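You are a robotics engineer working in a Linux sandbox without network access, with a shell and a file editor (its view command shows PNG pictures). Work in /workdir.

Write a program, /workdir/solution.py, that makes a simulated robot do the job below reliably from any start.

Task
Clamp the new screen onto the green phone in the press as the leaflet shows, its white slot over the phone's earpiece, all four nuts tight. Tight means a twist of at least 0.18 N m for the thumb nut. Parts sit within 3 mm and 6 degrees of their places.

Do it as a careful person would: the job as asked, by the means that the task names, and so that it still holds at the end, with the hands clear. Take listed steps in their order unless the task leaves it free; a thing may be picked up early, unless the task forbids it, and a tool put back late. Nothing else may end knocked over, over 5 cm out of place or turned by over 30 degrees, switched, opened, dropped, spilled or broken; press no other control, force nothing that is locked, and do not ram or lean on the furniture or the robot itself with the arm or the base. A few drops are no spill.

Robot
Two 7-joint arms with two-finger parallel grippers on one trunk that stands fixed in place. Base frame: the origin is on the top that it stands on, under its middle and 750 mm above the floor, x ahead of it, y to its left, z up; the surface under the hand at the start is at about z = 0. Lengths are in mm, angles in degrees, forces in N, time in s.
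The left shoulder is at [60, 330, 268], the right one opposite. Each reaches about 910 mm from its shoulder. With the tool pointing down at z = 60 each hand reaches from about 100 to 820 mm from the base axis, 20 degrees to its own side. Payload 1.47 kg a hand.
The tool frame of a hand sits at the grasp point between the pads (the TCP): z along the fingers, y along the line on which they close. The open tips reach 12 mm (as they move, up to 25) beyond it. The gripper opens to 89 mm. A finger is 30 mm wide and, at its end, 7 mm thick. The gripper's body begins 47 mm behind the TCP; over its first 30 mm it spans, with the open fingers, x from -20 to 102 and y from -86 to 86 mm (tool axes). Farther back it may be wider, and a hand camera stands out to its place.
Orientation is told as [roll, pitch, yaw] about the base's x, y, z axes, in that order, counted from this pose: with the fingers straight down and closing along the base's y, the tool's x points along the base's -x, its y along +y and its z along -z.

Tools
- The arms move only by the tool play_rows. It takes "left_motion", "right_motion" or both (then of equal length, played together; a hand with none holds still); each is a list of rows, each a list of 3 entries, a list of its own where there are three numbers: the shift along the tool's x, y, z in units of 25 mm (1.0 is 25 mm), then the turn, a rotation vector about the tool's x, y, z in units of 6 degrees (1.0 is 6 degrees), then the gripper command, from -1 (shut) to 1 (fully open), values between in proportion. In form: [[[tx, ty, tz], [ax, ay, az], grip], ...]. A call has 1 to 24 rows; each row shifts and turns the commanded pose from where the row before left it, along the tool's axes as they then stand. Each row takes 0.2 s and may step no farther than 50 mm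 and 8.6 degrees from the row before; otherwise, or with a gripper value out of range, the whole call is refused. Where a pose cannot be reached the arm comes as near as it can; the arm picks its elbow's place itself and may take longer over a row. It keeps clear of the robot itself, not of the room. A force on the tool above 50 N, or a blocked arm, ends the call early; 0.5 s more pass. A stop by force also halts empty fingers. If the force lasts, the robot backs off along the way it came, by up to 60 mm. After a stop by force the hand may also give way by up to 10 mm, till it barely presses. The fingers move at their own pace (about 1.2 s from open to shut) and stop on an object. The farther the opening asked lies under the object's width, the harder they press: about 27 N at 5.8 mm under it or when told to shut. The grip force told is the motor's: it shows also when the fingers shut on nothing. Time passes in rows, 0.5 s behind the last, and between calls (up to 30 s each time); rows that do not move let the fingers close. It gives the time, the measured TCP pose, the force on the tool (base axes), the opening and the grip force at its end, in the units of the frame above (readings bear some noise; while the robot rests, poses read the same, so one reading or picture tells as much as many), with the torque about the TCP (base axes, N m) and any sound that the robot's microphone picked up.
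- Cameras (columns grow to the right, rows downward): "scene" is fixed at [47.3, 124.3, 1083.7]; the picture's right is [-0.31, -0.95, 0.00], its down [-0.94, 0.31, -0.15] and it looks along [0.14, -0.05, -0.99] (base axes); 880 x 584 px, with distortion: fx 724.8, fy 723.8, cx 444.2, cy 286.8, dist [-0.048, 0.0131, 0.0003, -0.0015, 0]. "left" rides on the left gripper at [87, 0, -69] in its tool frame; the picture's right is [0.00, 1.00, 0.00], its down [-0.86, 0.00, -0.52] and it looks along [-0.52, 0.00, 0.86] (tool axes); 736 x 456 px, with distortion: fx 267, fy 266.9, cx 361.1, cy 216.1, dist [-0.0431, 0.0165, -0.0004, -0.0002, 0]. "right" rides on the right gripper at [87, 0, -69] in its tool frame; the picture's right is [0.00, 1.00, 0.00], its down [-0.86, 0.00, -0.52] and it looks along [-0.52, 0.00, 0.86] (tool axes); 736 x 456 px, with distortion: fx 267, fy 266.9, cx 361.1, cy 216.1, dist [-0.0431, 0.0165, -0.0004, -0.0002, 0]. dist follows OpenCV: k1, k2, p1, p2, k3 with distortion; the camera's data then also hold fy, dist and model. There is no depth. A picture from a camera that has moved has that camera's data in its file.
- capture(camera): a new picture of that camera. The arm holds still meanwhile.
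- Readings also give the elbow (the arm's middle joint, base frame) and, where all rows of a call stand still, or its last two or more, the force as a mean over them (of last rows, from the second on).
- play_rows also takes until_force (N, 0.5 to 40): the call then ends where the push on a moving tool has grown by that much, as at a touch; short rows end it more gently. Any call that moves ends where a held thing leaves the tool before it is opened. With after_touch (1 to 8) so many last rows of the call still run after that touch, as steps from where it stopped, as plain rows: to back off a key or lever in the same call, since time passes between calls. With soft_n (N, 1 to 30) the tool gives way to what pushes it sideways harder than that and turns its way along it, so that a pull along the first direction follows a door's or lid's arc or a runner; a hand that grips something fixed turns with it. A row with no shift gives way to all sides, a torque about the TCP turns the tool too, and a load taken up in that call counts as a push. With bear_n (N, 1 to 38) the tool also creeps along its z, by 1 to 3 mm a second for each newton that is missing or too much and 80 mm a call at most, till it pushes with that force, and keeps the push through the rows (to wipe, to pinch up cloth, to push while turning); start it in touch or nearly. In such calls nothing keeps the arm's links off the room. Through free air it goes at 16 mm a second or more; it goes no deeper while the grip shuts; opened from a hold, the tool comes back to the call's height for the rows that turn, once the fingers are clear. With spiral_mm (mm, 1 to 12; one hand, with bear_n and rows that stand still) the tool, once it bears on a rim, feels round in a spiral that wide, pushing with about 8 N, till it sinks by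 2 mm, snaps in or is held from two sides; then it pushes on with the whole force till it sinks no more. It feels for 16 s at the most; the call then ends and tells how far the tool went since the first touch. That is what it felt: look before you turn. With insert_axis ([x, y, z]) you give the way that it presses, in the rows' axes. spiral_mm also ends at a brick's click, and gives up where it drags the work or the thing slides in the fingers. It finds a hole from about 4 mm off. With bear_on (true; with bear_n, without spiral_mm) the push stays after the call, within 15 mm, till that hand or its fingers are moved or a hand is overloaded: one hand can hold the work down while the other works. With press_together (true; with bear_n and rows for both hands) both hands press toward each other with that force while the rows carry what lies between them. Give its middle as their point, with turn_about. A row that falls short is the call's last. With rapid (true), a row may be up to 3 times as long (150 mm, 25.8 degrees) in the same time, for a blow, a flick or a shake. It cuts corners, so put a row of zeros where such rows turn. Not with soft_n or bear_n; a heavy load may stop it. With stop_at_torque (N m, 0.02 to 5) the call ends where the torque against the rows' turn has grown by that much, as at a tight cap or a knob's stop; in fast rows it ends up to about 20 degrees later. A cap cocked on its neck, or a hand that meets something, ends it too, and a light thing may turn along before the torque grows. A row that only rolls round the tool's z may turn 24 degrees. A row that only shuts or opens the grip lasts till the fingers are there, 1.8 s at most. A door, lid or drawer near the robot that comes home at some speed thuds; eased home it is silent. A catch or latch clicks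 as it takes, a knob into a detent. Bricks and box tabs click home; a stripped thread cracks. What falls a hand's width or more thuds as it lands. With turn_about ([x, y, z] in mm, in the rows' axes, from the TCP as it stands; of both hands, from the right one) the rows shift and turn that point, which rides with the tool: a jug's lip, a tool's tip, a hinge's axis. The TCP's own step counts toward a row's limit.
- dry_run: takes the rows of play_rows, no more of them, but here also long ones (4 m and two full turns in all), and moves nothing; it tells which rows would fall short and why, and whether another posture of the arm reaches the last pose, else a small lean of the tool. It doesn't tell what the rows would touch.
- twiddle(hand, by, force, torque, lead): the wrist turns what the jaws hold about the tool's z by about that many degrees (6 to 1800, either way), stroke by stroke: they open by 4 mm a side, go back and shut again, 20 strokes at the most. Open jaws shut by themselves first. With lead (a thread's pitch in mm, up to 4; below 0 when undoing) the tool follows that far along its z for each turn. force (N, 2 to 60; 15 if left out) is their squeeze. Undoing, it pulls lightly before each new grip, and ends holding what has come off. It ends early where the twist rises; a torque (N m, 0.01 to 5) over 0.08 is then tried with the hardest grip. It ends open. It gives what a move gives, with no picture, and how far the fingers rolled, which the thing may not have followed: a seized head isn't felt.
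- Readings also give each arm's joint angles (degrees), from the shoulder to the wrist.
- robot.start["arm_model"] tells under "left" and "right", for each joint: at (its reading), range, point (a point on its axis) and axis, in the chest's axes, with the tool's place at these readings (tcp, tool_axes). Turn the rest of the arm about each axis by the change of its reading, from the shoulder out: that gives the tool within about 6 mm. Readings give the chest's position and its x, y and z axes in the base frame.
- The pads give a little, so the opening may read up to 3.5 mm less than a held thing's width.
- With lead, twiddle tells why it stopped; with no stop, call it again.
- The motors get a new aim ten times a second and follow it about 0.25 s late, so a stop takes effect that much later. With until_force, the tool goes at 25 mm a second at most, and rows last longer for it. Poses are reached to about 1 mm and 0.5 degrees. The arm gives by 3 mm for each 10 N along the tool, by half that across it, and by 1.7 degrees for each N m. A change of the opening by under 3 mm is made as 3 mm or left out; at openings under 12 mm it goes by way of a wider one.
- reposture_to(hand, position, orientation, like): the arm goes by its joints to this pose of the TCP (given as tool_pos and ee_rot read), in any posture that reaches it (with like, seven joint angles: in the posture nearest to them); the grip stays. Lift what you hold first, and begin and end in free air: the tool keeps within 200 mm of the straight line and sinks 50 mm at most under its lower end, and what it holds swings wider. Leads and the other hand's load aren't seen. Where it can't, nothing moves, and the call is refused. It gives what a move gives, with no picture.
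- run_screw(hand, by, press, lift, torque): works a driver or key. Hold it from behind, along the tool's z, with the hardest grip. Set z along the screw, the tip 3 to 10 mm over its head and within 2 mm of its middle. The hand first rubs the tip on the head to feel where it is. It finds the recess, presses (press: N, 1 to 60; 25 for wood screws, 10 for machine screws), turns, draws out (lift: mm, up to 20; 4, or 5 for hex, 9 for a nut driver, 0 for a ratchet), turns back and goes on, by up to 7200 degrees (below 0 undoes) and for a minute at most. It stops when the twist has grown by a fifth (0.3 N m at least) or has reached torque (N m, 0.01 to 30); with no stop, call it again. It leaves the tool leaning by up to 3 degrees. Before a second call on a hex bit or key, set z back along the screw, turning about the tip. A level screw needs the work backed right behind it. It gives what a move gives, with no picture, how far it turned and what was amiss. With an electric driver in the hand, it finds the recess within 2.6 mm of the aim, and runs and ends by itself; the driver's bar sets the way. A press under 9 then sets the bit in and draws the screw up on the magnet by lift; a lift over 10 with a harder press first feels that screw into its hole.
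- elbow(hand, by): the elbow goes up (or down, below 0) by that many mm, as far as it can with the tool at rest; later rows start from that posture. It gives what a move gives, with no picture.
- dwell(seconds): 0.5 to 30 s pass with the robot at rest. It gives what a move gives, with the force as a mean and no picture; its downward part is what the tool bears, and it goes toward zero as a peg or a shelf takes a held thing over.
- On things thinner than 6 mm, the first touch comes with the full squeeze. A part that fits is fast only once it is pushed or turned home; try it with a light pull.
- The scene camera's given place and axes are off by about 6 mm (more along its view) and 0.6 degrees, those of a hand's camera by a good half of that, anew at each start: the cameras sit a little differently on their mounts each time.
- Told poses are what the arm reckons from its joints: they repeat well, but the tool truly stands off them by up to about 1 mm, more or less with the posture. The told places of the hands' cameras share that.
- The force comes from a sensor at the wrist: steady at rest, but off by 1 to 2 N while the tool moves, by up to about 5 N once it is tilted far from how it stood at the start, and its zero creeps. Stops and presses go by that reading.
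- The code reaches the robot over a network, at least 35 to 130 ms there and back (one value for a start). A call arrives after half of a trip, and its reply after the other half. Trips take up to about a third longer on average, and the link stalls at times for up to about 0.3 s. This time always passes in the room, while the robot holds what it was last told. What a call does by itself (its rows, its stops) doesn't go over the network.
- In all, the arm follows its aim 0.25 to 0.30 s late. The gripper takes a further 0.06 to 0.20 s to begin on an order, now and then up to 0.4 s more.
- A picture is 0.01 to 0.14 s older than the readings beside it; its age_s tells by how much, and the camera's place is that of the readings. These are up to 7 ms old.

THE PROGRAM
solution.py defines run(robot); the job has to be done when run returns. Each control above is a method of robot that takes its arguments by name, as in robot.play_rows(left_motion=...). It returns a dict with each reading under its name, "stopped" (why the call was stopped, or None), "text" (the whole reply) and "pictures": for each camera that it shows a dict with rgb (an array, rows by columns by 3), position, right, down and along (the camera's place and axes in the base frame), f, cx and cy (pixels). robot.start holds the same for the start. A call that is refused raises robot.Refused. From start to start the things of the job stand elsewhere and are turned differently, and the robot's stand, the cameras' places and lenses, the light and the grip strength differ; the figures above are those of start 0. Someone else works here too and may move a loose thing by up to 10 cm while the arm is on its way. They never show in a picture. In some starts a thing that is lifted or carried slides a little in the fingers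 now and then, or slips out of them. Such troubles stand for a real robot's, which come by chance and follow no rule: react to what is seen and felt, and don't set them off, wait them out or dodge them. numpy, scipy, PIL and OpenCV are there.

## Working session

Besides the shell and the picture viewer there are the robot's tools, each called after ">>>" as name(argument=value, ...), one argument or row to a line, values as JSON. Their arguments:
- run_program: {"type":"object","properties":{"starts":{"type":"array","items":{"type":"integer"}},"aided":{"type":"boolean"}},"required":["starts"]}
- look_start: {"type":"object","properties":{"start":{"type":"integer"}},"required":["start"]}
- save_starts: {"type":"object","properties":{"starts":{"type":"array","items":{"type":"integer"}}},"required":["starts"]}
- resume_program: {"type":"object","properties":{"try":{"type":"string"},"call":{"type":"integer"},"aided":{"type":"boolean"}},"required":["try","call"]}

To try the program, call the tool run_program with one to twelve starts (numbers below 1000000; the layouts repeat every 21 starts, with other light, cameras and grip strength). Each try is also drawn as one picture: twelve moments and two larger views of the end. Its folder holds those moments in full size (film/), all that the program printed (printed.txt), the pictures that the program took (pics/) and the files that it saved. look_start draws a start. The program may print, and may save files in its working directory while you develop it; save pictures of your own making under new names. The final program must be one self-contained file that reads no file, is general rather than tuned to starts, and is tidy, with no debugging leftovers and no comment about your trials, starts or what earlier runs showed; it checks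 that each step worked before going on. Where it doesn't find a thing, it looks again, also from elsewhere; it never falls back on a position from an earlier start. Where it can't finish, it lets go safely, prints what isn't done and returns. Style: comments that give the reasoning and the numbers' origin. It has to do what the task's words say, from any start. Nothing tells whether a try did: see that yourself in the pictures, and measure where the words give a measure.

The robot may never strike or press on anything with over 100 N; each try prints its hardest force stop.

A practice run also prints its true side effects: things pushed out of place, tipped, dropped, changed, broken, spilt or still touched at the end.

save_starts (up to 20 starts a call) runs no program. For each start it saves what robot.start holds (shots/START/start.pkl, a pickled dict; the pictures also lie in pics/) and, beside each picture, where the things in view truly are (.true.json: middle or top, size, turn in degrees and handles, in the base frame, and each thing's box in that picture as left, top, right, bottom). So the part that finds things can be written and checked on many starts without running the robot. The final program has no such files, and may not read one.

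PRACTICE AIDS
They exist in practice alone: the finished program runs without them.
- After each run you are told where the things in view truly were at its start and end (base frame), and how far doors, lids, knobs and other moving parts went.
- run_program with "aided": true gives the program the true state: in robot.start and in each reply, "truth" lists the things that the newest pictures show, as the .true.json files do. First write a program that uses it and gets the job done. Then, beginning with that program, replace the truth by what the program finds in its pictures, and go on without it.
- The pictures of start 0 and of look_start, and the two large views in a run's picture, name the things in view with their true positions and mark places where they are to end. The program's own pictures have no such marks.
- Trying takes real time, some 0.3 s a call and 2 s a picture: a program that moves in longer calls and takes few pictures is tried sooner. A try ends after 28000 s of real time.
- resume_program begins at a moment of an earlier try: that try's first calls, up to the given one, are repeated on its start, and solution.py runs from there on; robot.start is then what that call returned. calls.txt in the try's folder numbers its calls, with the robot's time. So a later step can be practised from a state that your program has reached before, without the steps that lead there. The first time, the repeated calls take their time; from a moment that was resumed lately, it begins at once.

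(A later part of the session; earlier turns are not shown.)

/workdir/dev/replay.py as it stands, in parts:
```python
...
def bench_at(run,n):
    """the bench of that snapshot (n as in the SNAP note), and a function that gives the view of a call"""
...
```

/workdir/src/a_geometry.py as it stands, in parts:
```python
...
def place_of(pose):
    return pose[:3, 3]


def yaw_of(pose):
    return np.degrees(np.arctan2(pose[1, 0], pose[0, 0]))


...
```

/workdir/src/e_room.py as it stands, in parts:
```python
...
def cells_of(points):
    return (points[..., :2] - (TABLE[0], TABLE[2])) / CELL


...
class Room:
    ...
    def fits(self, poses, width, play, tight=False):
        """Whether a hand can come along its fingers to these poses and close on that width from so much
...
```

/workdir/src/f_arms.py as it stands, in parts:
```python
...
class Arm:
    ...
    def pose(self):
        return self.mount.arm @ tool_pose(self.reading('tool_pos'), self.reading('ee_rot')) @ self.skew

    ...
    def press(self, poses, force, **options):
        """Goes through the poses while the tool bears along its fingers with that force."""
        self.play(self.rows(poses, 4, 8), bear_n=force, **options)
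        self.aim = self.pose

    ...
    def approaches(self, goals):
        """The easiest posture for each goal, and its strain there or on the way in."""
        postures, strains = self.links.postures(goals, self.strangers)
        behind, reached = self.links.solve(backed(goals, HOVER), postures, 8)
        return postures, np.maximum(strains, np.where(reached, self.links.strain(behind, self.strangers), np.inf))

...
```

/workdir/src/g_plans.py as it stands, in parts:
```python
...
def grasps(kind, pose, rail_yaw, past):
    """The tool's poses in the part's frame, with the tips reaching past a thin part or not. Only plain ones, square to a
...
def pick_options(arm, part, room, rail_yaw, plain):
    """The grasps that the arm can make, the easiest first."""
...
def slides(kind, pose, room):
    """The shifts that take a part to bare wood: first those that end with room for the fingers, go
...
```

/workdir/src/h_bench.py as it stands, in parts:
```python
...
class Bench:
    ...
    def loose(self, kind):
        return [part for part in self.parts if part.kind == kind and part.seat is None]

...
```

View /workdir/runs/062_start369/film/11_1456s.png

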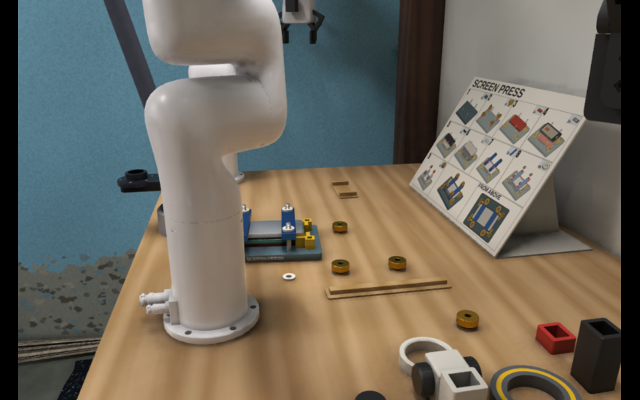

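```bash
cd /workdir; grep -n "" runs/062_start369/notes.txt | sed -n '/^[0-9]*: *388 /,/^[0-9]*: *415 /p' | cut -c1-200; grep -E "^ *(60[0-9]|61[0-9]|62[0-1]) " runs/062_start369/notes.txt | cut -c1-200; cat src/e_room.py
```

```text
198:388 SETBACK the washer slipped out of the fingers
199:388 SNAP 383
200:400 sightings [0.93 174 -236 0.00 0.00] [0.92 174 -236 0.00 0.00] [0.92 174 -236 0.00 0.00]
201:400 REFOUND washer [174 -236 0.00] 0.00 None 0.93 []
202:400 SNAP 395
203:400 PLAN washer right [392 -297 10.0] 2 0.80 0.00 0.00 [5.5 -0.94 0.19 157 0.02 24 5.7]
204:403 follow [0.33 -0.30 0.00] 0.83 0.00
205:406 follow [0.21 -0.43 0.00] 0.98 0
206:408 grip -0.10 [0.80 0.20 0.90]
207:409 follow [-0.31 0.15 0.00] 0.62 0
208:411 DROP washer 16 18 [192 -67 97] []
209:413 SETBACK the washer slipped out of the fingers
210:413 SNAP 408
211:420 sightings [0.84 219 -76 33 0.00] [0.83 219 -76 33 0.00] [0.28 85 -154 48 -46]
212:420 REFOUND washer [219 -76 33] 0.00 None 0.84 []
213:420 SNAP 415
214:420 PLAN washer left [342 -297 10.0] 1 0.94 0.00 0.00 [63 58 4.0 62 -3.9 61 67]
215:430 follow [-0.33 -0.16 -0.00] 0.81 0.00
216:433 follow [-0.21 0.15 -0.00] 0.87 0
217:435 grip -0.10 [-0.30 0.30 -0.50]
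218:436 follow [0.20 -0.08 -0.00] 0.82 0
219:438 held [0.36 0.01 -0.04 -0.28 -1.3 -0.00] 0.80
220:438 press [0.14 0.04 0.02] -0.17 0.78
221:440 held [0.32 0.02 -0.07 -0.47 -1.5 0.00] 0.85
222:440 press [-0.12 -0.13 -0.03] 0.04 0.78
223:442 down [0.08 -0.18 12.4] [-0.50 0.20 -0.60] True
224:443 spiral [-1.1 -0.73 1.2] None
225:444 down [-1.3 -0.23 1.3] [0.50 0.40 2.5] False
226:447 press [0.32 -0.17 -0.02] -0.56 0.83
227:447 placed [-0.48 0.58 -0.25 0.01 -0.49 -0.03] 0.77
228:447 SNAP 442
229:447 PLAN washer left [242 -297 10.0] 2 1.1 0.00 0.00 [72 49 2.8 78 -2.6 54 75]
230:450 follow [-0.43 -0.23 -0.00] 0.85 0.00
231:453 follow [0.23 -0.02 -0.00] 0.94 0
232:455 grip -0.10 [-0.50 0.30 -0.40]
233:456 follow [-0.15 -0.28 -0.00] 0.78 0
234:458 DROP washer 15 18 [193 -66 98] []
235:460 SETBACK the washer slipped out of the fingers
236:460 SNAP 455
237:467 sightings [0.79 192 -66 50 0.00] [0.79 192 -66 50 0.00] [0.71 192 -66 50 0.00]
238:467 REFOUND washer [192 -66 50] 0.00 2 0.79 []
239:467 SNAP 462
240:467 SETBACK no hand can take the washer
241:467 SNAP 462
242:473 sightings [0.87 218 -76 33 0.00] [0.86 218 -76 33 0.00] [0.85 218 -76 33 0.00]
243:473 REFOUND washer [218 -76 33] 0.00 None 0.87 []
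244:473 SNAP 468
245:478 DRAG washer [218 -76 37] [21 77 0.00] 0.00 0.62 []
246:479 dragged [246 2.2 25] [-3.2 -2.9 7.0] [] []
247:480 SNAP 475
248:488 sightings [0.66 184 -167 50 0.00] [0.65 225 -61 24 90] [0.65 223 -65 24 90]
249:488 REFOUND washer [184 -167 50] 0.00 None 0.66 []
250:488 SNAP 483
251:488 SETBACK no hand can take the washer
252:488 SNAP 483
253:499 sightings [0.42 225 -64 24 81] [0.34 90 -299 0.00 0.00] [0.28 40 -275 10.0 0.00]
254:505 sightings [0.63 224 -66 23 -88] [0.31 86 -186 9.4 49] [0.29 104 -155 53 0.00]
255:505 REFOUND washer [224 -66 23] 92 None 0.63 []
256:505 SNAP 500
257:510 DRAG washer [225 -64 33] [18.1 68 0.00] 0.00 0.61 []
258:511 dragged [242 3.5 41] [0.60 -0.10 1.0] [] []
259:512 SNAP 507
260:520 sightings [0.78 228 -55 14.0 0.00] [0.78 228 -55 14.0 0.00] [0.78 228 -55 14.0 0.00]
261:520 REFOUND washer [228 -55 14.0] 0.00 None 0.78 []
262:520 SNAP 515
263:520 SETBACK no hand can take the washer
264:520 SNAP 515
265:526 sightings [0.73 227 -56 14.7 9.5] [0.73 227 -56 14.7 9.5] [0.63 227 -56 14.9 17.2]
266:526 REFOUND washer [227 -56 14.7] 9.5 None 0.73 []
267:526 SNAP 521
268:531 DRAG washer [227 -56 20] [0.00 60 0.00] 0.00 2.8 []
269:532 dragged [235 9.7 27] [0.50 0.00 1.0] [] []
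270:533 SNAP 528
271:541 sightings [0.83 228 -42 0.00 0.00] [0.83 228 -42 0.00 0.00] [0.82 228 -42 0.00 0.00]
272:541 REFOUND washer [228 -42 0.00] 0.00 None 0.83 []
273:541 SNAP 536
274:541 SETBACK no hand can take the washer
275:541 SNAP 536
276:547 sightings [0.83 227 -42 0.00 0.00] [0.83 227 -42 0.00 0.00] [0.83 227 -42 0.00 0.00]
277:547 REFOUND washer [227 -42 0.00] 0.00 None 0.83 []
278:547 SNAP 542
279:552 DRAG washer [227 -42 4.0] [11.6 43 0.00] 0.00 0.31 []
280:553 dragged [246 12.7 29] [0.70 -1.2 5.6] [] []
281:554 SNAP 549
282:562 sightings [0.83 238 0.72 0.00 0.00] [0.82 238 0.73 0.00 0.00] [0.82 238 0.72 0.00 0.00]
283:562 REFOUND washer [238 0.72 0.00] 0.00 None 0.83 []
284:562 SNAP 557
285:562 PLAN washer right [238 0.72 0.00] 3 0.68 0.00 0.00 [62 6.9 -0.11 149 0.04 24 137]
286:566 follow [0.14 0.18 0.00] 0.93 0.00
287:569 follow [-0.19 0.18 0.00] 0.94 0
288:573 grip -0.10 [-0.40 -0.20 5.8]
289:574 follow [-0.08 0.24 0.00] 0.53 0
290:576 DROP washer 2 7 [146 -8.0 74] []
291:578 SETBACK the washer slipped out of the fingers
292:578 SNAP 573
293:585 sightings [0.85 211 -10.2 0.00 0.00] [0.84 211 -10.2 0.00 0.00] [0.84 211 -10.2 0.00 0.00]
294:585 REFOUND washer [211 -10.2 0.00] 0.00 None 0.85 []
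295:585 SNAP 580
296:585 PLAN washer right [211 -10.2 0.00] 3 0.62 0.00 0.00 [65 3.7 -0.63 153 0.11 23 -31]
297:589 follow [-0.14 -0.25 0.00] 0.81 0.00
298:592 follow [-0.24 0.55 0.00] 0.80 0
299:596 grip -0.10 [-0.10 -0.60 6.0]
300:597 follow [0.01 -0.69 0.00] 0.57 0
301:599 held [-0.07 0.20 -0.04 0.53 0.18 0.00] 0.80
302:599 press [-0.23 0.33 0.02] 0.24 0.69
303:601 held [-0.16 0.35 -0.09 -0.08 -0.24 0.00] 0.78
304:601 press [0.04 -0.01 -0.01] 0.07 0.67
305:603 down [0.40 -0.36 7.6] [0.40 -0.10 0.90] False
306:604 down [-0.02 0.07 2.0] [0.30 -0.10 1.5] False
307:607 press [0.35 0.27 0.09] 0.12 0.73
308:607 placed [0.51 -0.02 -0.03 0.23 0.16 -0.00] 0.76
309:607 SNAP 602
310:607 SETBACK no hand can take the washer
311:607 SNAP 602
312:614 sightings [0.85 174 -236 0.00 0.00] [0.84 174 -236 0.00 0.00] [0.84 174 -236 0.00 0.00]
313:614 REFOUND washer [174 -236 0.00] 0.00 None 0.85 []
314:614 SNAP 609
315:614 SETBACK the washer can be neither grasped nor slid clear
316:614 SNAP 609
317:614 SETBACK no hand can take the washer
318:614 SNAP 609
319:620 sightings [0.85 174 -236 0.00 0.00] [0.84 174 -236 0.00 0.00] [0.84 174 -236 0.00 0.00]
320:620 REFOUND washer [174 -236 0.00] 0.00 None 0.85 []
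321:620 SNAP 615
322:620 SETBACK the washer can be neither grasped nor slid clear
323:620 SNAP 615
324:620 SETBACK no hand can take the washer
325:620 SNAP 615
326:626 sightings [0.85 174 -236 0.00 0.00] [0.85 174 -236 0.00 0.00] [0.84 174 -236 0.00 0.00]
327:626 REFOUND washer [174 -236 0.00] 0.00 None 0.85 []
328:626 SNAP 621
329:626 SETBACK the washer can be neither grasped nor slid clear
330:626 SNAP 621
331:626 SETBACK no hand can take the washer
332:626 SNAP 621
333:632 sightings [0.84 174 -236 0.00 0.00] [0.83 174 -236 0.00 0.00] [0.82 176 -236 4.5 27]
334:632 REFOUND washer [174 -236 0.00] 0.00 None 0.84 []
335:632 SNAP 627
336:632 SETBACK the washer can be neither grasped nor slid clear
337:632 SNAP 627
338:632 SETBACK no hand can take the washer
339:632 SNAP 627
340:638 sightings [0.88 174 -236 0.00 0.00] [0.87 174 -236 0.00 0.00] [0.87 174 -236 0.00 0.00]
341:638 REFOUND washer [174 -236 0.00] 0.00 None 0.88 []
342:638 SNAP 633
343:638 SETBACK the washer can be neither grasped nor slid clear
344:638 SNAP 633
345:638 SETBACK no hand can take the washer
346:638 SNAP 633
347:644 sightings [0.88 174 -236 0.00 0.00] [0.87 174 -236 0.00 0.00] [0.87 174 -236 0.00 0.00]
348:644 REFOUND washer [174 -236 0.00] 0.00 None 0.88 []
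349:644 SNAP 639
350:644 SETBACK the washer can be neither grasped nor slid clear
351:644 SNAP 639
352:644 SETBACK no hand can take the washer
353:644 SNAP 639
354:650 sightings [0.85 174 -236 0.00 0.00] [0.84 174 -236 0.00 0.00] [0.84 174 -236 0.00 0.00]
355:650 REFOUND washer [174 -236 0.00] 0.00 None 0.85 []
356:650 SNAP 645
357:650 SETBACK the washer can be neither grasped nor slid clear
358:650 SNAP 645
359:650 SETBACK no hand can take the washer
360:650 SNAP 645
361:656 sightings [0.87 174 -236 0.00 0.00] [0.86 174 -236 0.00 0.00] [0.86 174 -236 0.00 0.00]
362:656 REFOUND washer [174 -236 0.00] 0.00 None 0.87 []
363:656 SNAP 651
364:656 SETBACK the washer can be neither grasped nor slid clear
365:656 SNAP 651
366:656 SETBACK no hand can take the washer
367:656 SNAP 651
368:662 sightings [0.85 174 -236 0.00 0.00] [0.85 174 -236 0.00 0.00] [0.85 174 -236 0.00 0.00]
369:662 REFOUND washer [174 -236 0.00] 0.00 None 0.85 []
370:662 SNAP 657
371:662 SETBACK the washer can be neither grasped nor slid clear
372:663 GAVE UP
373:cpu 401
601 held [-0.16 0.35 -0.09 -0.08 -0.24 0.00] 0.78
601 press [0.04 -0.01 -0.01] 0.07 0.67
603 down [0.40 -0.36 7.6] [0.40 -0.10 0.90] False
604 down [-0.02 0.07 2.0] [0.30 -0.10 1.5] False
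607 press [0.35 0.27 0.09] 0.12 0.73
607 placed [0.51 -0.02 -0.03 0.23 0.16 -0.00] 0.76
607 SNAP 602
607 SETBACK no hand can take the washer
607 SNAP 602
614 sightings [0.85 174 -236 0.00 0.00] [0.84 174 -236 0.00 0.00] [0.84 174 -236 0.00 0.00]
614 REFOUND washer [174 -236 0.00] 0.00 None 0.85 []
614 SNAP 609
614 SETBACK the washer can be neither grasped nor slid clear
614 SNAP 609
614 SETBACK no hand can take the washer
614 SNAP 609
620 sightings [0.85 174 -236 0.00 0.00] [0.84 174 -236 0.00 0.00] [0.84 174 -236 0.00 0.00]
620 REFOUND washer [174 -236 0.00] 0.00 None 0.85 []
620 SNAP 615
620 SETBACK the washer can be neither grasped nor slid clear
620 SNAP 615
620 SETBACK no hand can take the washer
620 SNAP 615


# --------------------------------------------------------------------------------------
# The room that is free: a map of heights over the table.
# --------------------------------------------------------------------------------------

CELL = 2.0
CELLS = grid(TABLE, CELL)
# What can't be seen over counts as this tall: the leaflet's top, the tallest thing within reach.
TALL = 265.0
# The camera mast, measured in the pictures: a round foot and a pole. Between them a plate points
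# ahead and overhangs the table; a map can't hold that, so it is kept as a box, grown by 5 mm.
MAST = (Shape().solid(prism(disc(98), 0, 90)).solid(prism(oblong(70, 32, at=(-22, 0)), 0, TALL))
        .solid(prism(oblong(190, 52, at=(-18, 2)), 0, 0.1)))
OVERHANG = np.array([(-118, -29, 85), (82, 33, 110)])
# An arm's foot: a thin flange under a column. As dry_run tells, the robot keeps its fingers 85 mm from a
# column's axis from 31 mm up; only tips that reach in under that get nearer.
FOOT = Shape().solid(prism(disc(128), 0, 14)).solid(prism(disc(96), 0, TALL))
# The screen's stand is a foot with two ribs, and the washers' rail a strip on a foot. The strip counts
# 3 mm lower than it is, as the fingers have to reach down close beside it.
STAND = functools.reduce(Shape.solid, (prism(oblong(106, 46), 0, 4), *(prism(oblong(10, 40, at=(x, 0)), 0, 12) for x in (42, -42))), Shape())
RAIL = Shape().solid(prism(oblong(196, 30), 0, 3.5)).solid(prism(oblong(190, 12), 0, 7))
COLUMNS, BERTH, BERTH_FROM = ((60, 330), (60, -330)), 87.0, 29.0


def cells_of(points):
    return (points[..., :2] - (TABLE[0], TABLE[2])) / CELL


def stamp(heights, things):
    """A copy of the map with the things, each a (shape, pose), standing on it."""
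    heights = heights.copy()
    for shape, pose in things:
        for corners in shape.corners:
            points, mask = apply(pose, corners), np.zeros(heights.shape, np.uint8)
            fill(mask, cells_of(points)[:, ::-1])
            np.maximum(heights, mask * np.float32(points[:, 2].max()), out=heights)
    return heights


def carve(views, things):
    """The heights of whatever else stands on the table, the things being known.

    A point is free if views see bare wood or a known thing through it.
    """
    clear = []
    for view in views:
        bare = np.maximum(view.colour('wood') > 0.8, cv2.dilate(view.cover(things), np.ones((7, 7))))
        # Small patches don't count: print and shiny metal can have the wood's colour too.
        clear.append(view.open_view * cv2.morphologyEx(bare, cv2.MORPH_OPEN, np.ones((11, 11))))
    levels = (2, 20, 32, 46, 62, 80, 100, 125, 155, 190, 225, TALL)
    heights, solid = np.zeros(CELLS.shape[:2], np.float32), True
    for low, high in zip(levels, levels[1:]):
        votes = sum(sample(image, view.pixels(CELLS + (0, 0, low))) for view, image in zip(views, clear))
        solid = solid & (votes < (0.9 if low == levels[0] else 1.9))
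        heights[solid] = high
    return heights


def wary(heights, things):
    """Shiny metal mirrors the wood, so carving can cut a tall thing short. The heights are trusted only
    where a hand has to go, within 120 mm of the things; elsewhere all that stands counts as TALL."""
    far = ndimage.distance_transform_edt(stamp(np.zeros_like(heights), things) == 0) * CELL > 120
    return np.where(far & (heights > 0), TALL, heights).astype(np.float32)


def lean_leaflets(heights):
    """Cuts the leaflets down to their true shape: from a long straight foot they lean back at 60 degrees."""
    x = CELLS[:, 0, 0]
    deep = ndimage.minimum_filter1d(heights > 0, 40, axis=0, origin=-20) & (x > 400)[:, None]
    front = np.where(deep.any(0), x[deep.argmax(0)], 0)
    usual = ndimage.median_filter(front, 101)
    runs, count = ndimage.label((abs(front - usual) <= 6) & (front > 410) & (front < 590))
    for run in range(1, count + 1):
        columns = np.flatnonzero(runs == run)
        if len(columns) * CELL > 100:
            span = slice(max(columns[0] - 8, 0), columns[-1] + 9)
            foot = front[columns].min()
            heights[x >= foot, span] = np.minimum(8 + np.tan(np.radians(60)) * (x[x >= foot, None] - foot), TALL)
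    return heights


def open_ends(heights):
    """Where the wood ends along a straight line right across the map, the table ends. A hand may
    reach out over that edge, though nothing can be laid down there."""
    taken = (heights[30:280] > 0).mean(0)
    for side in (1, -1):
        for column in np.flatnonzero((taken[::side][3:] > 0.97) & (taken[::side][:-3] < 0.3)) + 3:
            beyond = heights[:, ::side][:, column - 3:column + 45]
            beyond[beyond == TALL] = 0.1
    return heights


def wall_up(heights):
    """Behind the farthest wood in view stands the room's wall, which no hand gets over."""
    heights[np.flatnonzero((heights == 0).sum(1) > 15).max():] = 1000
    return heights


def widen(heights, by):
    size = 2 * int(np.ceil(by / CELL)) + 1
    return cv2.dilate(heights, cv2.getStructuringElement(cv2.MORPH_ELLIPSE, (size, size)))


def lattice(xs, ys, zs):
    return np.array(list(itertools.product(xs, ys, zs)), float)


@functools.lru_cache(maxsize=None)
def hand_points(opening):
    """Points on the fingers' ends, and on the rest of the hand and the wrist, in the tool frame."""
    tips, rest = [], []
    for k, (low, high) in enumerate(finger_sections(opening)):
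        for share in (0, 0.25, 0.5, 0.75, 1) if k == 1 else (0, 0.5):
            half, inner, outer, z = np.add(low, share * np.subtract(high, low))
            ys = np.linspace(inner, outer, 2 if share % 0.5 else 3 if k < 2 else 4)
            (tips if k < 2 else rest).append(lattice(np.linspace(-half, half, 7 if k < 2 and share in (0, 0.5) else 3), np.r_[ys, -ys], [z]))
    rest.append(lattice(np.linspace(-36, 36, 5), np.linspace(-52, 52, 7), (-47, -100, -150)))
    rest.append(lattice(np.linspace(50, 104, 4), (-22, 0, 22), (-50, -95)))
    rest += [at_height(disc(84, sides=12), z) for z in (-190, -230, -270)]
    return np.concatenate(tips), np.concatenate(rest)


def underside(kind):
    """Points on a part, near enough to each other that no stud on the widened map gets between them."""
    corners = np.concatenate(SHAPES[kind].corners)
    low, high = corners.min(0), corners.max(0)
    return lattice(*(np.linspace(a, b, int((b - a) / 18) + 2) for a, b in zip(low, high)))


# From this far behind a grasp the camera sees all of a part between the fingers.
HOVER = 75.0


def placed(points, poses):
    """The points in each of the poses."""
    return points @ np.swapaxes(poses[:, :3, :3], 1, 2) + poses[:, None, :3, 3]


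def heights_at(heights, places):
    cells = np.clip(cells_of(places).round().astype(int), 0, np.array(heights.shape) - 1)
    return heights[cells[..., 0], cells[..., 1]]


class Room:
    """Tells how far a hand is from what stands on the table."""

    def __init__(self, heights):
        self.bare, self.near, self.wide = heights, widen(heights, 3), widen(heights, 10)

    def headroom(self, heights, points, poses, duck=False, fingers=False):
        """For each pose, how far the points stay above the map; below 0 they are in something.

        Only what ducks may be under the overhang or a column's berth: all else has to be free to go straight up.
        """
        places = placed(points, poses)
        covered = ((places > OVERHANG[0]) & (places < OVERHANG[1]))[..., :3 if duck else 2].all(-1)
        ground = np.maximum(heights_at(heights, places), covered * OVERHANG[1, 2])
        for x, y in COLUMNS if fingers else ():
            ground[(np.hypot(places[..., 0] - x, places[..., 1] - y) < BERTH) & (places[..., 2] > BERTH_FROM * duck)] = TALL
        return (places[..., 2] - ground).min(1)

    def fits(self, poses, width, play, tight=False):
        """Whether a hand can come along its fingers to these poses and close on that width from so much
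        play on each side: the fingers closely, the rest with room."""
        (tips, rest), (closing, _) = hand_points(round(width + 2 * play)), hand_points(round(width + play))
        free = np.ones(len(poses), bool)
        for back in (0, 5, 10, 18, 30, 45, 60, HOVER):
            way, duck = backed(poses[free], back), back < HOVER
            free[free] = ((self.headroom(self.bare if tight else self.near, np.r_[tips, closing], way, duck, True) > -0.5)
                          & (self.headroom(self.near if tight else self.wide, rest, way, duck) > 4))
        return free

    def clearance(self, poses, opening, load=np.zeros((0, 3)), closely=False):
        """The headroom of a travelling hand, with the points of its load."""
        heights, (tips, rest) = self.bare if closely else self.wide, hand_points(round(opening))
        return np.minimum(self.headroom(heights, tips, poses, fingers=True), self.headroom(heights, np.r_[rest, load], poses))
```

```bash
cd /workdir/dev; export OMP_NUM_THREADS=1; cat ../src/i_planner.py; sed -n 1,200p ../src/f_arms.py
```

```text
class Planner:
    """Chooses the next part's trip: right to its seat, or by way of the table where no hand can make that."""

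    def __init__(self, bench):
        self.bench, self.failures = bench, collections.Counter()

    def handicap(self, key):
        """A plan that has failed comes last, and that arm's others at the same spot are suspect too."""
        return 10 * self.failures[key] + 1.5 * sum(count for other, count in self.failures.items() if other[:2] == key[:2])

    def direct_plans(self, part, pose=None):
        """The plans that take a part, from where it is or from `pose`, right to a seat."""
        bench, taken = self.bench, part if pose is None else Part(part.kind, pose)
        room, goals = bench.room(part), [(seat, pose, 0) for seat, pose in bench.goals(part.kind)]
        return [plan for arm in bench.arms for plan in pair_up(
            arm, taken, pick_options(arm, taken, room, bench.rail_yaw, plain=True), lambda grasp: goals, room, True)]

    def way_for(self, plan):
        return find_way(plan, self.bench.room(plan.part))

    def first_workable(self, plans, limit=np.inf, also=lambda plan: True):
        plans = sorted((plan._replace(cost=plan.cost + self.handicap(plan.key)) for plan in plans), key=lambda plan: plan.cost)
        return next((plan for plan in plans[:16] if plan.cost < limit and also(plan) and self.way_for(plan)), None)

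    def table_plans(self, part, picks, away_from=(), as_it_is=True):
        """For one free spot after the other, the plans that lay the part down there."""
        bench = self.bench
        heights = stamp(bench.heights(part), away_from)
        room, shoulders = Room(heights), [arm.links.shoulder for arm in bench.arms]
        for x, y in itertools.islice(free_spots(part.kind, heights, part.pose, bench.press.pose, shoulders), 16):
            def goals_for(grasp, x=x, y=y):
                goals = [(None, upright(x, y, yaw) @ pose, cost) for pose, cost in layings(part, grasp, as_it_is) for yaw in ROUND]
                poses = np.reshape([pose for _, pose, _ in goals], (-1, 4, 4))
                return itertools.compress(goals, room.headroom(room.wide, underside(part.kind), poses)
                                          >= room.headroom(0 * heights, underside(part.kind), poses) - 1)
            yield [plan for arm in picks for plan in pair_up(arm, part, picks[arm], goals_for, room, False)]

    def any_picks(self, part, room, limit=np.inf, as_it_is=True):
        """For each arm its few best grasps, plain or not, by which the part can be laid down."""
        picks = {}
        for arm in self.bench.arms:
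            offers = ((pick.cost + self.handicap(pick.key) + min((cost for _, cost in layings(part, pick.grasp, as_it_is)), default=np.inf), pick)
                      for pick in pick_options(arm, part, room, self.bench.rail_yaw, plain=False))
            picks[arm] = [pick for cost, pick in sorted(offers, key=lambda offer: offer[0]) if cost < limit][:8]
        return picks

    def relay_plan(self, part, limit, away_from=(), as_it_is=True):
        """A plan that lays a part down where a hand can take it on to its seat at less than that cost."""
        @functools.lru_cache(maxsize=None)
        def leads_on(x, y, yaw):
            return any(onward.cost < limit for onward in self.direct_plans(part, upright(x, y, yaw)))

        def useful(plan):
            return limit == np.inf or tipped(part.pose) or leads_on(*plan.goal[:2, 3].round(), round(yaw_of(plan.goal)))
        picks = self.any_picks(part, self.bench.room(part), limit + 1, as_it_is)
        found = (self.first_workable(plans, limit + 2, useful) for plans in self.table_plans(part, picks, away_from, as_it_is))
        return next(filter(None, found), None) if any(picks.values()) else None

    def clearing_plan(self, part):
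        """A plan that moves a neighbour without which a part could be grasped."""
        for other in self.bench.parts:
            # The screen and the washers are thin, and better left on their stand and their rail.
            if (other is not part and other.seat is None and other.kind not in ('press', 'screen', 'washer')
                    and apart(other.pose, part.pose)[0] < 160):
                if any(self.any_picks(part, self.bench.room(part, other), 7).values()):
                    plan = self.relay_plan(other, np.inf, [(Shape().solid(prism(disc(220), 0, 1)), part.pose)])
                    if plan:
                        return plan
        return None

    def easiest(self, parts):
        """The easiest way to get on with one of these parts. Costs under 4 are those of relaxed postures with room to spare."""
        direct = [plan for part in parts for plan in self.direct_plans(part)]
        for limit in (4, 7, 12):
            yield self.first_workable(direct, limit)
            for part in parts:
                # A tipped part is turned over; only where there is no room for that is it first moved as it lies.
                if tipped(part.pose):
                    yield self.relay_plan(part, limit + 3, as_it_is=False)
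                if part.relays < (1 if tipped(part.pose) else 2) and (limit > 4 or not tipped(part.pose)) or limit == 12:
                    yield self.relay_plan(part, limit - 0.5)
            for part in parts if limit == 7 and not direct else ():
                yield self.clearing_plan(part)
        yield self.first_workable(direct)
        for part in parts:
            yield self.relay_plan(part, np.inf, as_it_is=False)

    def choose(self, kind):
        """The next trip for that kind, or None. A part that has fallen on something comes first: it may be in the way."""
        parts = self.bench.loose(kind)
        astray = [part for part in parts if lowest_point(kind, part.pose) > 3 and not on_support(kind, part.pose)]
        return next(filter(None, itertools.chain(self.easiest(astray), self.easiest(parts))), None)


# --------------------------------------------------------------------------------------
# The arms: their postures, and moving them.
# --------------------------------------------------------------------------------------

class Setback(Exception):
    """A step didn't work out; the job looks again and goes on from what it finds."""


class OutOfReach(Setback):
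    """The arm can't do what was planned; nothing has changed on the table."""


class PressMoved(Setback):
    """The press isn't where it was last seen."""


# Balls that stand for an arm: 2 for its column, 5 from the shoulder to the elbow, 4 on to the wrist, and
# 7 in the tool frame for the hand. Their radii give the distances that the robot keeps, as dry_run tells them.
HAND_BALLS = np.array([(0, 0, -240), (0, 0, -165), (0, 41, -75), (0, -41, -75), (87, 0, -70), (0, 22, 0), (0, -22, 0)])
RADII = np.array([63, 63, 63, 55, 55, 60, 65, 65, 65, 62, 80, 82, 75, 48, 48, 22, 25, 25])


class Links:
    """An arm's kinematics from the robot's own model, for many postures at once."""

    def __init__(self, model, chest):
        self.at, self.range = np.array(model['at']), np.array(model['range'])
        self.axes = unit(np.array(model['axis'])) @ chest[:3, :3].T
        self.points = apply(chest, model['point'])
        self.tool = chest @ frame(model['tcp'], np.array(model['tool_axes']).T)
        self.cross = np.cross(np.eye(3), self.axes[:, None])
        self.shoulder = self.points[0]

    def forward(self, joints):
        """The tool's poses, and a point on each joint's axis with that axis."""
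        angles = np.radians(joints - self.at)[..., None, None]
        turns = np.eye(3) + np.sin(angles) * self.cross + (1 - np.cos(angles)) * (self.cross @ self.cross)
        rotation, offset = np.tile(np.eye(3), (len(joints), 1, 1)), np.zeros((len(joints), 3))
        points, axes = [], []
        for k, point in enumerate(self.points):
            points.append(rotation @ point + offset)
            axes.append(rotation @ self.axes[k])
            rotation = rotation @ turns[:, k]
            offset = points[-1] - rotation @ point
        poses = np.tile(np.eye(4), (len(joints), 1, 1))
        poses[:, :3, :3], poses[:, :3, 3] = rotation, offset
        return poses @ self.tool, np.stack(points, 1), np.stack(axes, 1)

    def solve(self, goals, joints, rounds):
        """Moves each posture to its goal by the least joint motion; also tells which got there."""
        low, high = self.range[:, 0] + 3, self.range[:, 1] - 3
        for done in range(rounds + 1):
            poses, points, axes = self.forward(joints)
            # A radian of the tool's turn counts as 250 mm, the length of the hand from the wrist.
            turning = Rotation.from_matrix(goals[:, :3, :3] @ np.swapaxes(poses[:, :3, :3], 1, 2)).as_rotvec()
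            error = np.c_[goals[:, :3, 3] - poses[:, :3, 3], 250 * turning]
            if done == rounds or norm(error).max() < 1:
                return joints, norm(error) < 2
            effect = np.concatenate([np.cross(axes, poses[:, None, :3, 3] - points), 250 * axes], 2)
            for _ in range(2):
                square = np.swapaxes(effect, 1, 2) @ effect + 100 * np.eye(6)
                step = np.degrees(effect @ np.linalg.solve(square, error[..., None]))[..., 0]
                # A joint that is at its limit and would go on is left out, and the others try again.
                effect = effect * ~((joints <= low) & (step < 0) | (joints >= high) & (step > 0))[..., None]
            joints = np.clip(joints + step / np.maximum(abs(step).max(1, keepdims=True) / 30, 1), low, high)

    def balls(self, joints):
        """The centres of the balls that stand for the arm; see RADII."""
        poses, points, _ = self.forward(joints)
        column = np.broadcast_to(self.shoulder - np.outer((180, 90), (0, 0, 1)), (len(joints), 2, 3))
        upper = np.linspace(points[:, 1], points[:, 2], 5, axis=1)
        fore = np.linspace(points[:, 3], points[:, 4], 5, axis=1)[:, 1:]
        return np.concatenate([column, upper, fore, placed(HAND_BALLS, poses)], 1)

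    def gap(self, joints, strangers):
        """How far each posture keeps the arm from itself and from the strangers, which are balls too."""
        balls = self.balls(joints)
        own = norm(balls[:, 9:, None] - balls[:, None, :6]) - RADII[9:, None] - RADII[:6]
        other = norm(balls[:, 4:, None] - strangers[:, :3]) - RADII[4:, None] - strangers[:, 3]
        return np.minimum(own.min((1, 2)), other.min((1, 2)))

    def strain(self, joints, strangers):
        """How awkward each posture is: 0 for a relaxed one, infinite for one that isn't clear."""
        gap = self.gap(joints, strangers)
        margin = np.minimum(joints - self.range[:, 0], self.range[:, 1] - joints)
        strain = ((ramp(margin, 25, 0) ** 2).sum(1) * 2 + ramp(gap, 25, 0) ** 2 * 5
                  + (joints[:, 2] / 90) ** 2 + (joints[:, 4] / 120) ** 2 + 3 * ramp(joints[:, 5], 15, 0)
                  # Nearly stretched out, the arm can't lift straight up.
                  + 3 * ramp(joints[:, 3], 45, 20))
        return np.where(gap > 0, strain, np.inf)

    def postures(self, goals, strangers):
        """The easiest posture for each goal, and its strain."""
        # Seeds: the plain posture and, for goals near the arm's own foot, the elbow swung to either
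        # side; each with the hand at three turns.
        kinds = np.array([(0, 0, 0, 120, 0, 60), (30, -25, -30, 160, -20, 45), (-30, -25, 30, 160, 20, 45)], float)
        goals = np.array(goals)
        away = goals[:, :3, 3] - self.shoulder
        bearing = np.degrees(np.arctan2(away[:, 1], away[:, 0])) * self.axes[0, 2]
        near = norm(away[:, :2]) < 260
        tries = [(k, np.r_[seed[0] + bearing[k], seed[1:], roll]) for k in np.flatnonzero(norm(away[:, :2]) < 900)
                 for seed in (kinds if near[k] else kinds[:1]) for roll in (-120, 0, 120)]
        best, least = np.zeros((len(goals), 7)), np.full(len(goals), np.inf)
        if tries:
            owners, seeds = map(np.array, zip(*tries))
            joints, reached = self.solve(goals[owners], seeds, 25)
            for k, posture, strain in zip(owners, joints, np.where(reached, self.strain(joints, strangers), np.inf)):
                if strain < least[k]:
                    best[k], least[k] = posture, strain
        return best, least


# The pole that carries the scene camera leans back from the mast's plate; as balls (x, y, z, radius).
POLE = np.linspace((-2, 0, 104, 35), (-110, 0, 583, 35), 12)


class Arm:
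    """One arm and its camera. `aim` is the pose that the robot was last told, as well as it is known."""

    def __init__(self, robot, side, readings):
        self.robot, self.side, self.readings = robot, side, readings
        chest = frame(readings['chest position'], np.array(readings['chest axes']).T)
        self.links, self.mount = Links(readings['arm_model'][side], chest), Mount()
        self.skew, self.asked = np.eye(4), OPEN
        self.aim = self.pose
        # Parked, the hand is out to its own side, far enough for the upper arm to stand straight up.
        self.outward = 1 if side == 'left' else -1
        self.rest = upright(*self.links.shoulder[:2] + (260, 370 * self.outward), 180 + 55 * self.outward, TALL + 75) @ DOWN
        self.rest_posture = self.links.postures([self.rest], POLE)[0]
        self.strangers = POLE
        self.parked = False

    def reading(self, name):
        return self.readings[f'{self.side}_{name}']

    @property
    def pose(self):
        return self.mount.arm @ tool_pose(self.reading('tool_pos'), self.reading('ee_rot')) @ self.skew

    @property
    def joints(self):
        return np.array(self.reading('joint angles'))

    @property
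    def opening(self):
        return self.reading('gripper_width')

    def call(self, tool, **arguments):
        """Moves by one of the robot's tools; tells why it ended early or was refused, if so."""
        self.parked = False
        try:
            reply = getattr(self.robot, tool)(**arguments)
        except self.robot.Refused as refusal:
            reply = {'stopped': f'refused: {refusal}'}
        # A row that falls short ends the call too, though the reply doesn't count that as a stop.
        short = next((f'out of reach in {why}' for name, why in reply.items() if 'out of reach' in name), None)
        self.readings.update(reply, stopped=reply['stopped'] or short)
        return self.readings['stopped']

    def look(self):
        view = View(self.robot.capture(camera=self.side)['pictures'][self.side], self.mount, self.opening)
        # The camera's told pose and the tool's differ by some tenths of a mm. Parts are measured
        # from the camera, so the tool is reckoned from there too.
        change = inverse(self.pose) @ view.tool
        self.skew, self.aim = self.skew @ change, self.aim @ change
        return view

    def rows(self, poses, step, turn_step):
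        rows, here = [], self.aim
        for pose in poses:
            distance, angle = apart(here, pose)
            count = int(max(distance / step, angle / turn_step)) + 1
            for there in [blend(here, pose, k / count) for k in range(1, count + 1)]:
                motion, here = untwist(inverse(here) @ there), there
                rows.append([(motion[:3] / 25).tolist(), (motion[3:] / 6).tolist(), 2 * self.asked / OPEN - 1])
        return rows

    def play(self, rows, **options):
        for first in range(0, len(rows), 24):
            stopped = self.call('play_rows', **{f'{self.side}_motion': rows[first:first + 24]}, **options)
            if stopped:
                self.aim = self.pose
                return stopped
        return None

    def attempt(self, *poses, step=30.0, **options):
        """Goes through the poses in straight lines; tells whether it got to the last."""
        if self.play(self.rows(poses, step, 8.0), **options):
            return False
        distance, angle = apart(poses[-1], self.pose)
        reached = distance < 4 and angle < 2
        # Each move lands with a scatter of some 0.4 mm that doesn't last, so only half of a miss is believed.
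        self.aim = blend(poses[-1], self.pose, 0.5) if reached else self.pose
        return reached

    def move(self, *poses, **options):
        """Like attempt, but it has to get there. After a call that has pressed on something, the robot's aim may lie
        off its pose, so a small miss is made up for. A large one isn't: the straight way on may not be free."""
```

```bash
cd /workdir/dev; export OMP_NUM_THREADS=1; sed -n 200,310p ../src/f_arms.py; cat > t86.py <<'EOF'
from replay import *
b,view,R=bench_at('062_start369',609)
print('press',place_of(b.press.pose),yaw_of(b.press.pose))
part=b.loose('washer')[0];print(place_of(part.pose))
room=b.room(part)
h=room.bare
im=np.clip(h*3,0,255).astype(np.uint8)
i0,j0=cells_of(np.array([20,-400.])).astype(int);i1,j1=cells_of(np.array([360,-20.])).astype(int)
c=cv2.applyColorMap(im[i0:i1,j0:j1],cv2.COLORMAP_JET)
p=cells_of(place_of(part.pose)).astype(int);cv2.circle(c,(int(p[1]-j0),int(p[0]-i0)),5,(255,255,255),1)
cv2.imwrite('/tmp/v.png',cv2.resize(c[::-1,::-1],None,fx=4,fy=4,interpolation=0))
gs=grasps('washer',part.pose,b.rail_yaw,False)
tools=np.array([part.pose@g.onset for g in gs])
for play in (6,3,2):
    f=room.fits(tools,gs[0].span,play,tight=play<3);print(play,f.sum(),len(f))
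for arm in b.arms:
    po,st=arm.approaches(tools);print(arm.side,(st<np.inf).sum(),((st<np.inf)&f).sum())
    print(len(pick_options(arm,part,room,b.rail_yaw,False)))
print(len(slides('washer',part.pose,room)),[place_of(s).round() for s in slides('washer',part.pose,room)])
EOF
python3 t86.py
```

```text
        off its pose, so a small miss is made up for. A large one isn't: the straight way on may not be free."""
        if self.attempt(*poses, **options):
            return
        if self.readings['stopped'] or apart(self.aim, poses[-1])[0] > 15 or not self.attempt(poses[-1], **options):
            raise Setback(f'the {self.side} hand did not get where it should ({self.readings["stopped"]})')

    def press(self, poses, force, **options):
        """Goes through the poses while the tool bears along its fingers with that force."""
        self.play(self.rows(poses, 4, 8), bear_n=force, **options)
        self.aim = self.pose

    def roll(self, angle, pace, **options):
        """Rolls the tool about its z; rows that do nothing else may turn by up to 24 degrees."""
        count = int(np.ceil(abs(angle) / pace))
        self.aim = self.aim @ turn(z=angle)
        return self.play([[[0, 0, 0], [0, 0, angle / count / 6], 2 * self.asked / OPEN - 1] for _ in range(count)], **options)

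    def roll_left(self):
        """How far the wrist can still roll about the tool's z, the way that screws a nut on."""
        way = np.sign(self.links.axes[6] @ self.links.tool[:3, 2])
        return (way * (self.links.range[6] - self.joints[6])).max() - 5

    def can_follow(self, poses):
        """The robot's own word on whether its rows get through these poses from here."""
        poses = [poses[k] for k in np.unique(np.linspace(0, len(poses) - 1, 24).round().astype(int))]
        try:
            return 'short' not in self.robot.dry_run(**{f'{self.side}_motion': self.rows(poses, 1e3, 1e3)})['text']
        except self.robot.Refused:
            return False

    def set_opening(self, opening):
        self.asked = float(np.clip(opening, 0, OPEN))
        if abs(self.opening - self.asked) > 1:
            self.play(self.rows([self.aim], 1, 1))

    def swing(self, posture, pose=None):
        """Goes to a posture by the joints. The robot strays at most 200 mm from the straight line and
        50 mm under it, so a swing that comes near those bounds is made in halves."""
        way = self.links.forward(np.linspace(self.joints, posture, 21))[0]
        places = way[:, :3, 3]
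        if (norm(places - np.linspace(places[0], places[-1], 21)).max() > 130
                or places[:, 2].min() < places[[0, -1], 2].min() - 30):
            return self.swing((self.joints + posture) / 2) and self.swing(posture, pose)
        pose = way[-1] if pose is None else pose
        told = inverse(self.mount.arm) @ pose @ inverse(self.skew)
        stopped = self.call('reposture_to', hand=self.side, position=place_of(told).tolist(),
                            orientation=roll_pitch_yaw(told).tolist(), like=posture.tolist())
        self.aim = self.pose
        if stopped and stopped.startswith('refused'):
            # Rows may come nearer to the other arm than a swing may.
            return self.attempt(*way[2:-1:2], pose, step=45)
        return not stopped and apart(pose, self.pose)[0] < 10

    def approaches(self, goals):
        """The easiest posture for each goal, and its strain there or on the way in."""
        postures, strains = self.links.postures(goals, self.strangers)
        behind, reached = self.links.solve(backed(goals, HOVER), postures, 8)
        return postures, np.maximum(strains, np.where(reached, self.links.strain(behind, self.strangers), np.inf))

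    def drawn_in(self, pose):
        """The pose moved to where the arm turns freely: 340 mm from the shoulder, ahead of the mast,
        and over all that stands."""
        away = (place_of(pose) - self.links.shoulder) * (1, 1, 0)
        bearing = self.outward * max(self.outward * np.degrees(np.arctan2(away[1], away[0])), -50)
        return at_least(frame(apply(turn(z=bearing), (340, 0, 0)) - away) @ pose, TALL + 75)

    def routes(self, goal, posture, room):
        """Free ways to over a goal, as (poses, postures): direct and low ones first, then high and drawn-in ones."""
        for first, last, drawn_in in ((110, 110, 0), (170, 110, 0), (170, 170, 0), (110, 110, 1), (170, 170, 1),
                                      (240, 240, 1), (TALL + 75, TALL + 75, 0), (TALL + 75, 110, 1), (110, TALL + 75, 1)):
            start, end = at_least(self.aim, first), at_least(goal, last)
            stations = [start, self.drawn_in(start), self.drawn_in(end), end] if drawn_in else [start, end]
            seeds = np.repeat([self.joints, posture], len(stations) // 2, 0)
            postures, reached = self.links.solve(np.array(stations), seeds, 20)
            way = np.concatenate([np.linspace(a, b, 30) for a, b in zip(postures, postures[1:])])
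            # Between its ends the swing may differ from this guess, and is given more room.
            spare = np.minimum(np.sin(np.linspace(0, np.pi, len(way))) * 5, 1)
            if (reached.all() and (self.links.gap(way, self.strangers) > 15 * spare - 15).all()
                    and (room.clearance(self.links.forward(way)[0], self.opening) >= 30 * spare).all()):
                yield stations, postures

    def draw_in(self, room):
        """Gets out of a cramped posture along straight lines, on which the robot itself keeps its arms apart."""
        inside = self.drawn_in(self.aim)
        for start in (at_least(self.aim, height) for height in (110, 170, 240, TALL + 75)):
            if (room.clearance(np.array([blend(start, inside, k / 40) for k in range(41)]), self.opening) > 10).all():
                return self.attempt(start, inside, step=45)
        return False

    def travel(self, goal, posture, room):
        """Takes the empty hand to a pose. A way that the robot gives up is planned anew from where it ended."""
        for skip in (0, 0, 2):
            for stations, postures in itertools.islice(self.routes(goal, posture, room), skip, skip + 1):
                if apart(self.aim, stations[0])[0] > 2:
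                    self.attempt(stations[0], step=45)
                if all(map(self.swing, postures[1:], stations[1:])) and (
                        apart(stations[-1], goal)[0] < 2 or self.attempt(goal, step=45)):
                    return
            self.draw_in(room)
        raise OutOfReach(f'there is no free way for the {self.side} hand')

    def park(self, room):
        if not self.parked:
            self.travel(self.rest, self.rest_posture[0], room)
            self.parked = True
press [ 148.16 -111.18    0.  ] 174.65707693544593Traceback (most recent call last):
  File "/workdir/dev/t86.py", line 4, in <module>
    part=b.loose('washer')[0];print(place_of(part.pose))
         ~~~~~~~~~~~~~~~~~^^^
IndexError: list index out of range
```

View /tmp/v.png

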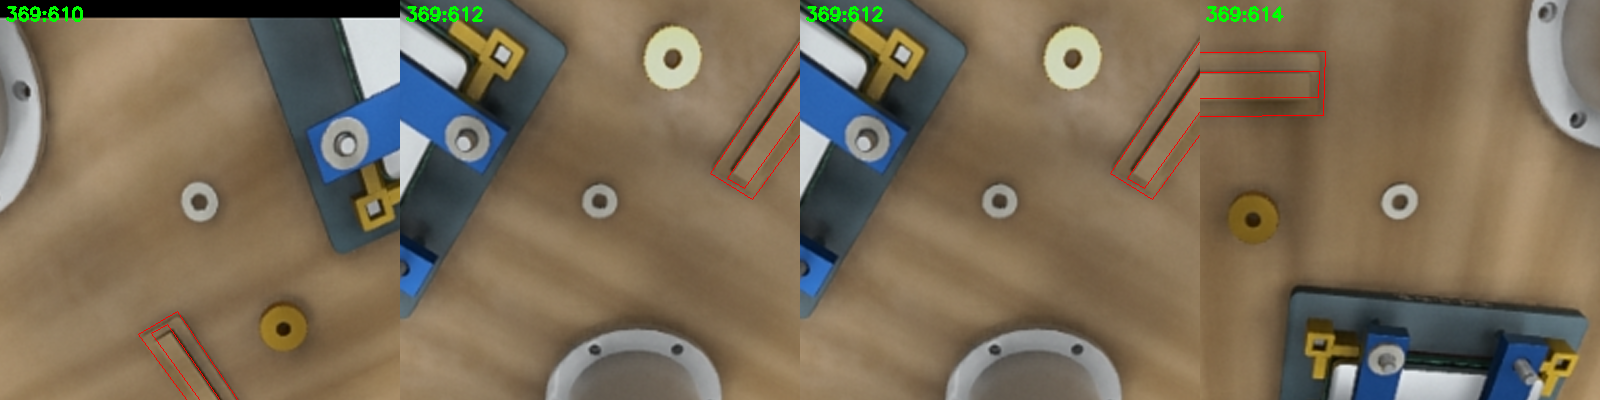

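```bash
cd /workdir/dev; export OMP_NUM_THREADS=1; sed -i "s/part=b.loose('washer')\[0\]/part=b.lost[0];b.parts.append(part)/" t86.py; python3 t86.py
```

```text
press [ 148.16 -111.18    0.  ] 174.65707693544593
[ 174.26 -235.96    0.  ]
6 26 36
3 30 36
2 32 36
right 0 0
0
left 0 0
0
72 [array([20.,  0.,  0.]), array([19.,  5.,  0.]), array([17., 10.,  0.]), array([14., 14.,  0.]), array([10., 17.,  0.]), array([ 5., 19.,  0.]), array([ 0., 20.,  0.]), array([-5., 19.,  0.]), array([-10.,  17.,   0.]), array([-14.,  14.,   0.]), array([-17.,  10.,   0.]), array([-19.,   5.,   0.]), array([-20.,   0.,   0.]), array([-19.,  -5.,   0.]), array([-17., -10.,   0.]), array([-14., -14.,   0.]), array([-10., -17.,   0.]), array([ -5., -19.,   0.]), array([ -0., -20.,   0.]), array([  5., -19.,   0.]), array([ 10., -17.,   0.]), array([ 14., -14.,   0.]), array([ 17., -10.,   0.]), array([19., -5.,  0.]), array([20.,  0.,  0.]), array([19.,  5.,  0.]), array([17., 10.,  0.]), array([14., 14.,  0.]), array([10., 17.,  0.]), array([ 5., 19.,  0.]), array([ 0., 20.,  0.]), array([-5., 19.,  0.]), array([-10.,  17.,   0.]), array([-14.,  14.,   0.]), array([-17.,  10.,   0.]), array([-19.,   5.,   0.]), array([-20.,   0.,   0.]), array([-19.,  -5.,   0.]), array([-17., -10.,   0.]), array([-14., -14.,   0.]), array([-10., -17.,   0.]), array([ -5., -19.,   0.]), array([ -0., -20.,   0.]), array([  5., -19.,   0.]), array([ 10., -17.,   0.]), array([ 14., -14.,   0.]), array([ 17., -10.,   0.]), array([19., -5.,  0.]), array([20.,  0.,  0.]), array([19.,  5.,  0.]), array([17., 10.,  0.]), array([14., 14.,  0.]), array([10., 17.,  0.]), array([ 5., 19.,  0.]), array([ 0., 20.,  0.]), array([-5., 19.,  0.]), array([-10.,  17.,   0.]), array([-14.,  14.,   0.]), array([-17.,  10.,   0.]),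 array([-19.,   5.,   0.]), array([-20.,   0.,   0.]), array([-19.,  -5.,   0.]), array([-17., -10.,   0.]), array([-14., -14.,   0.]), array([-10., -17.,   0.]), array([ -5., -19.,   0.]), array([ -0., -20.,   0.]), array([  5., -19.,   0.]), array([ 10., -17.,   0.]), array([ 14., -14.,   0.]), array([ 17., -10.,   0.]), array([19., -5.,  0.])]
```

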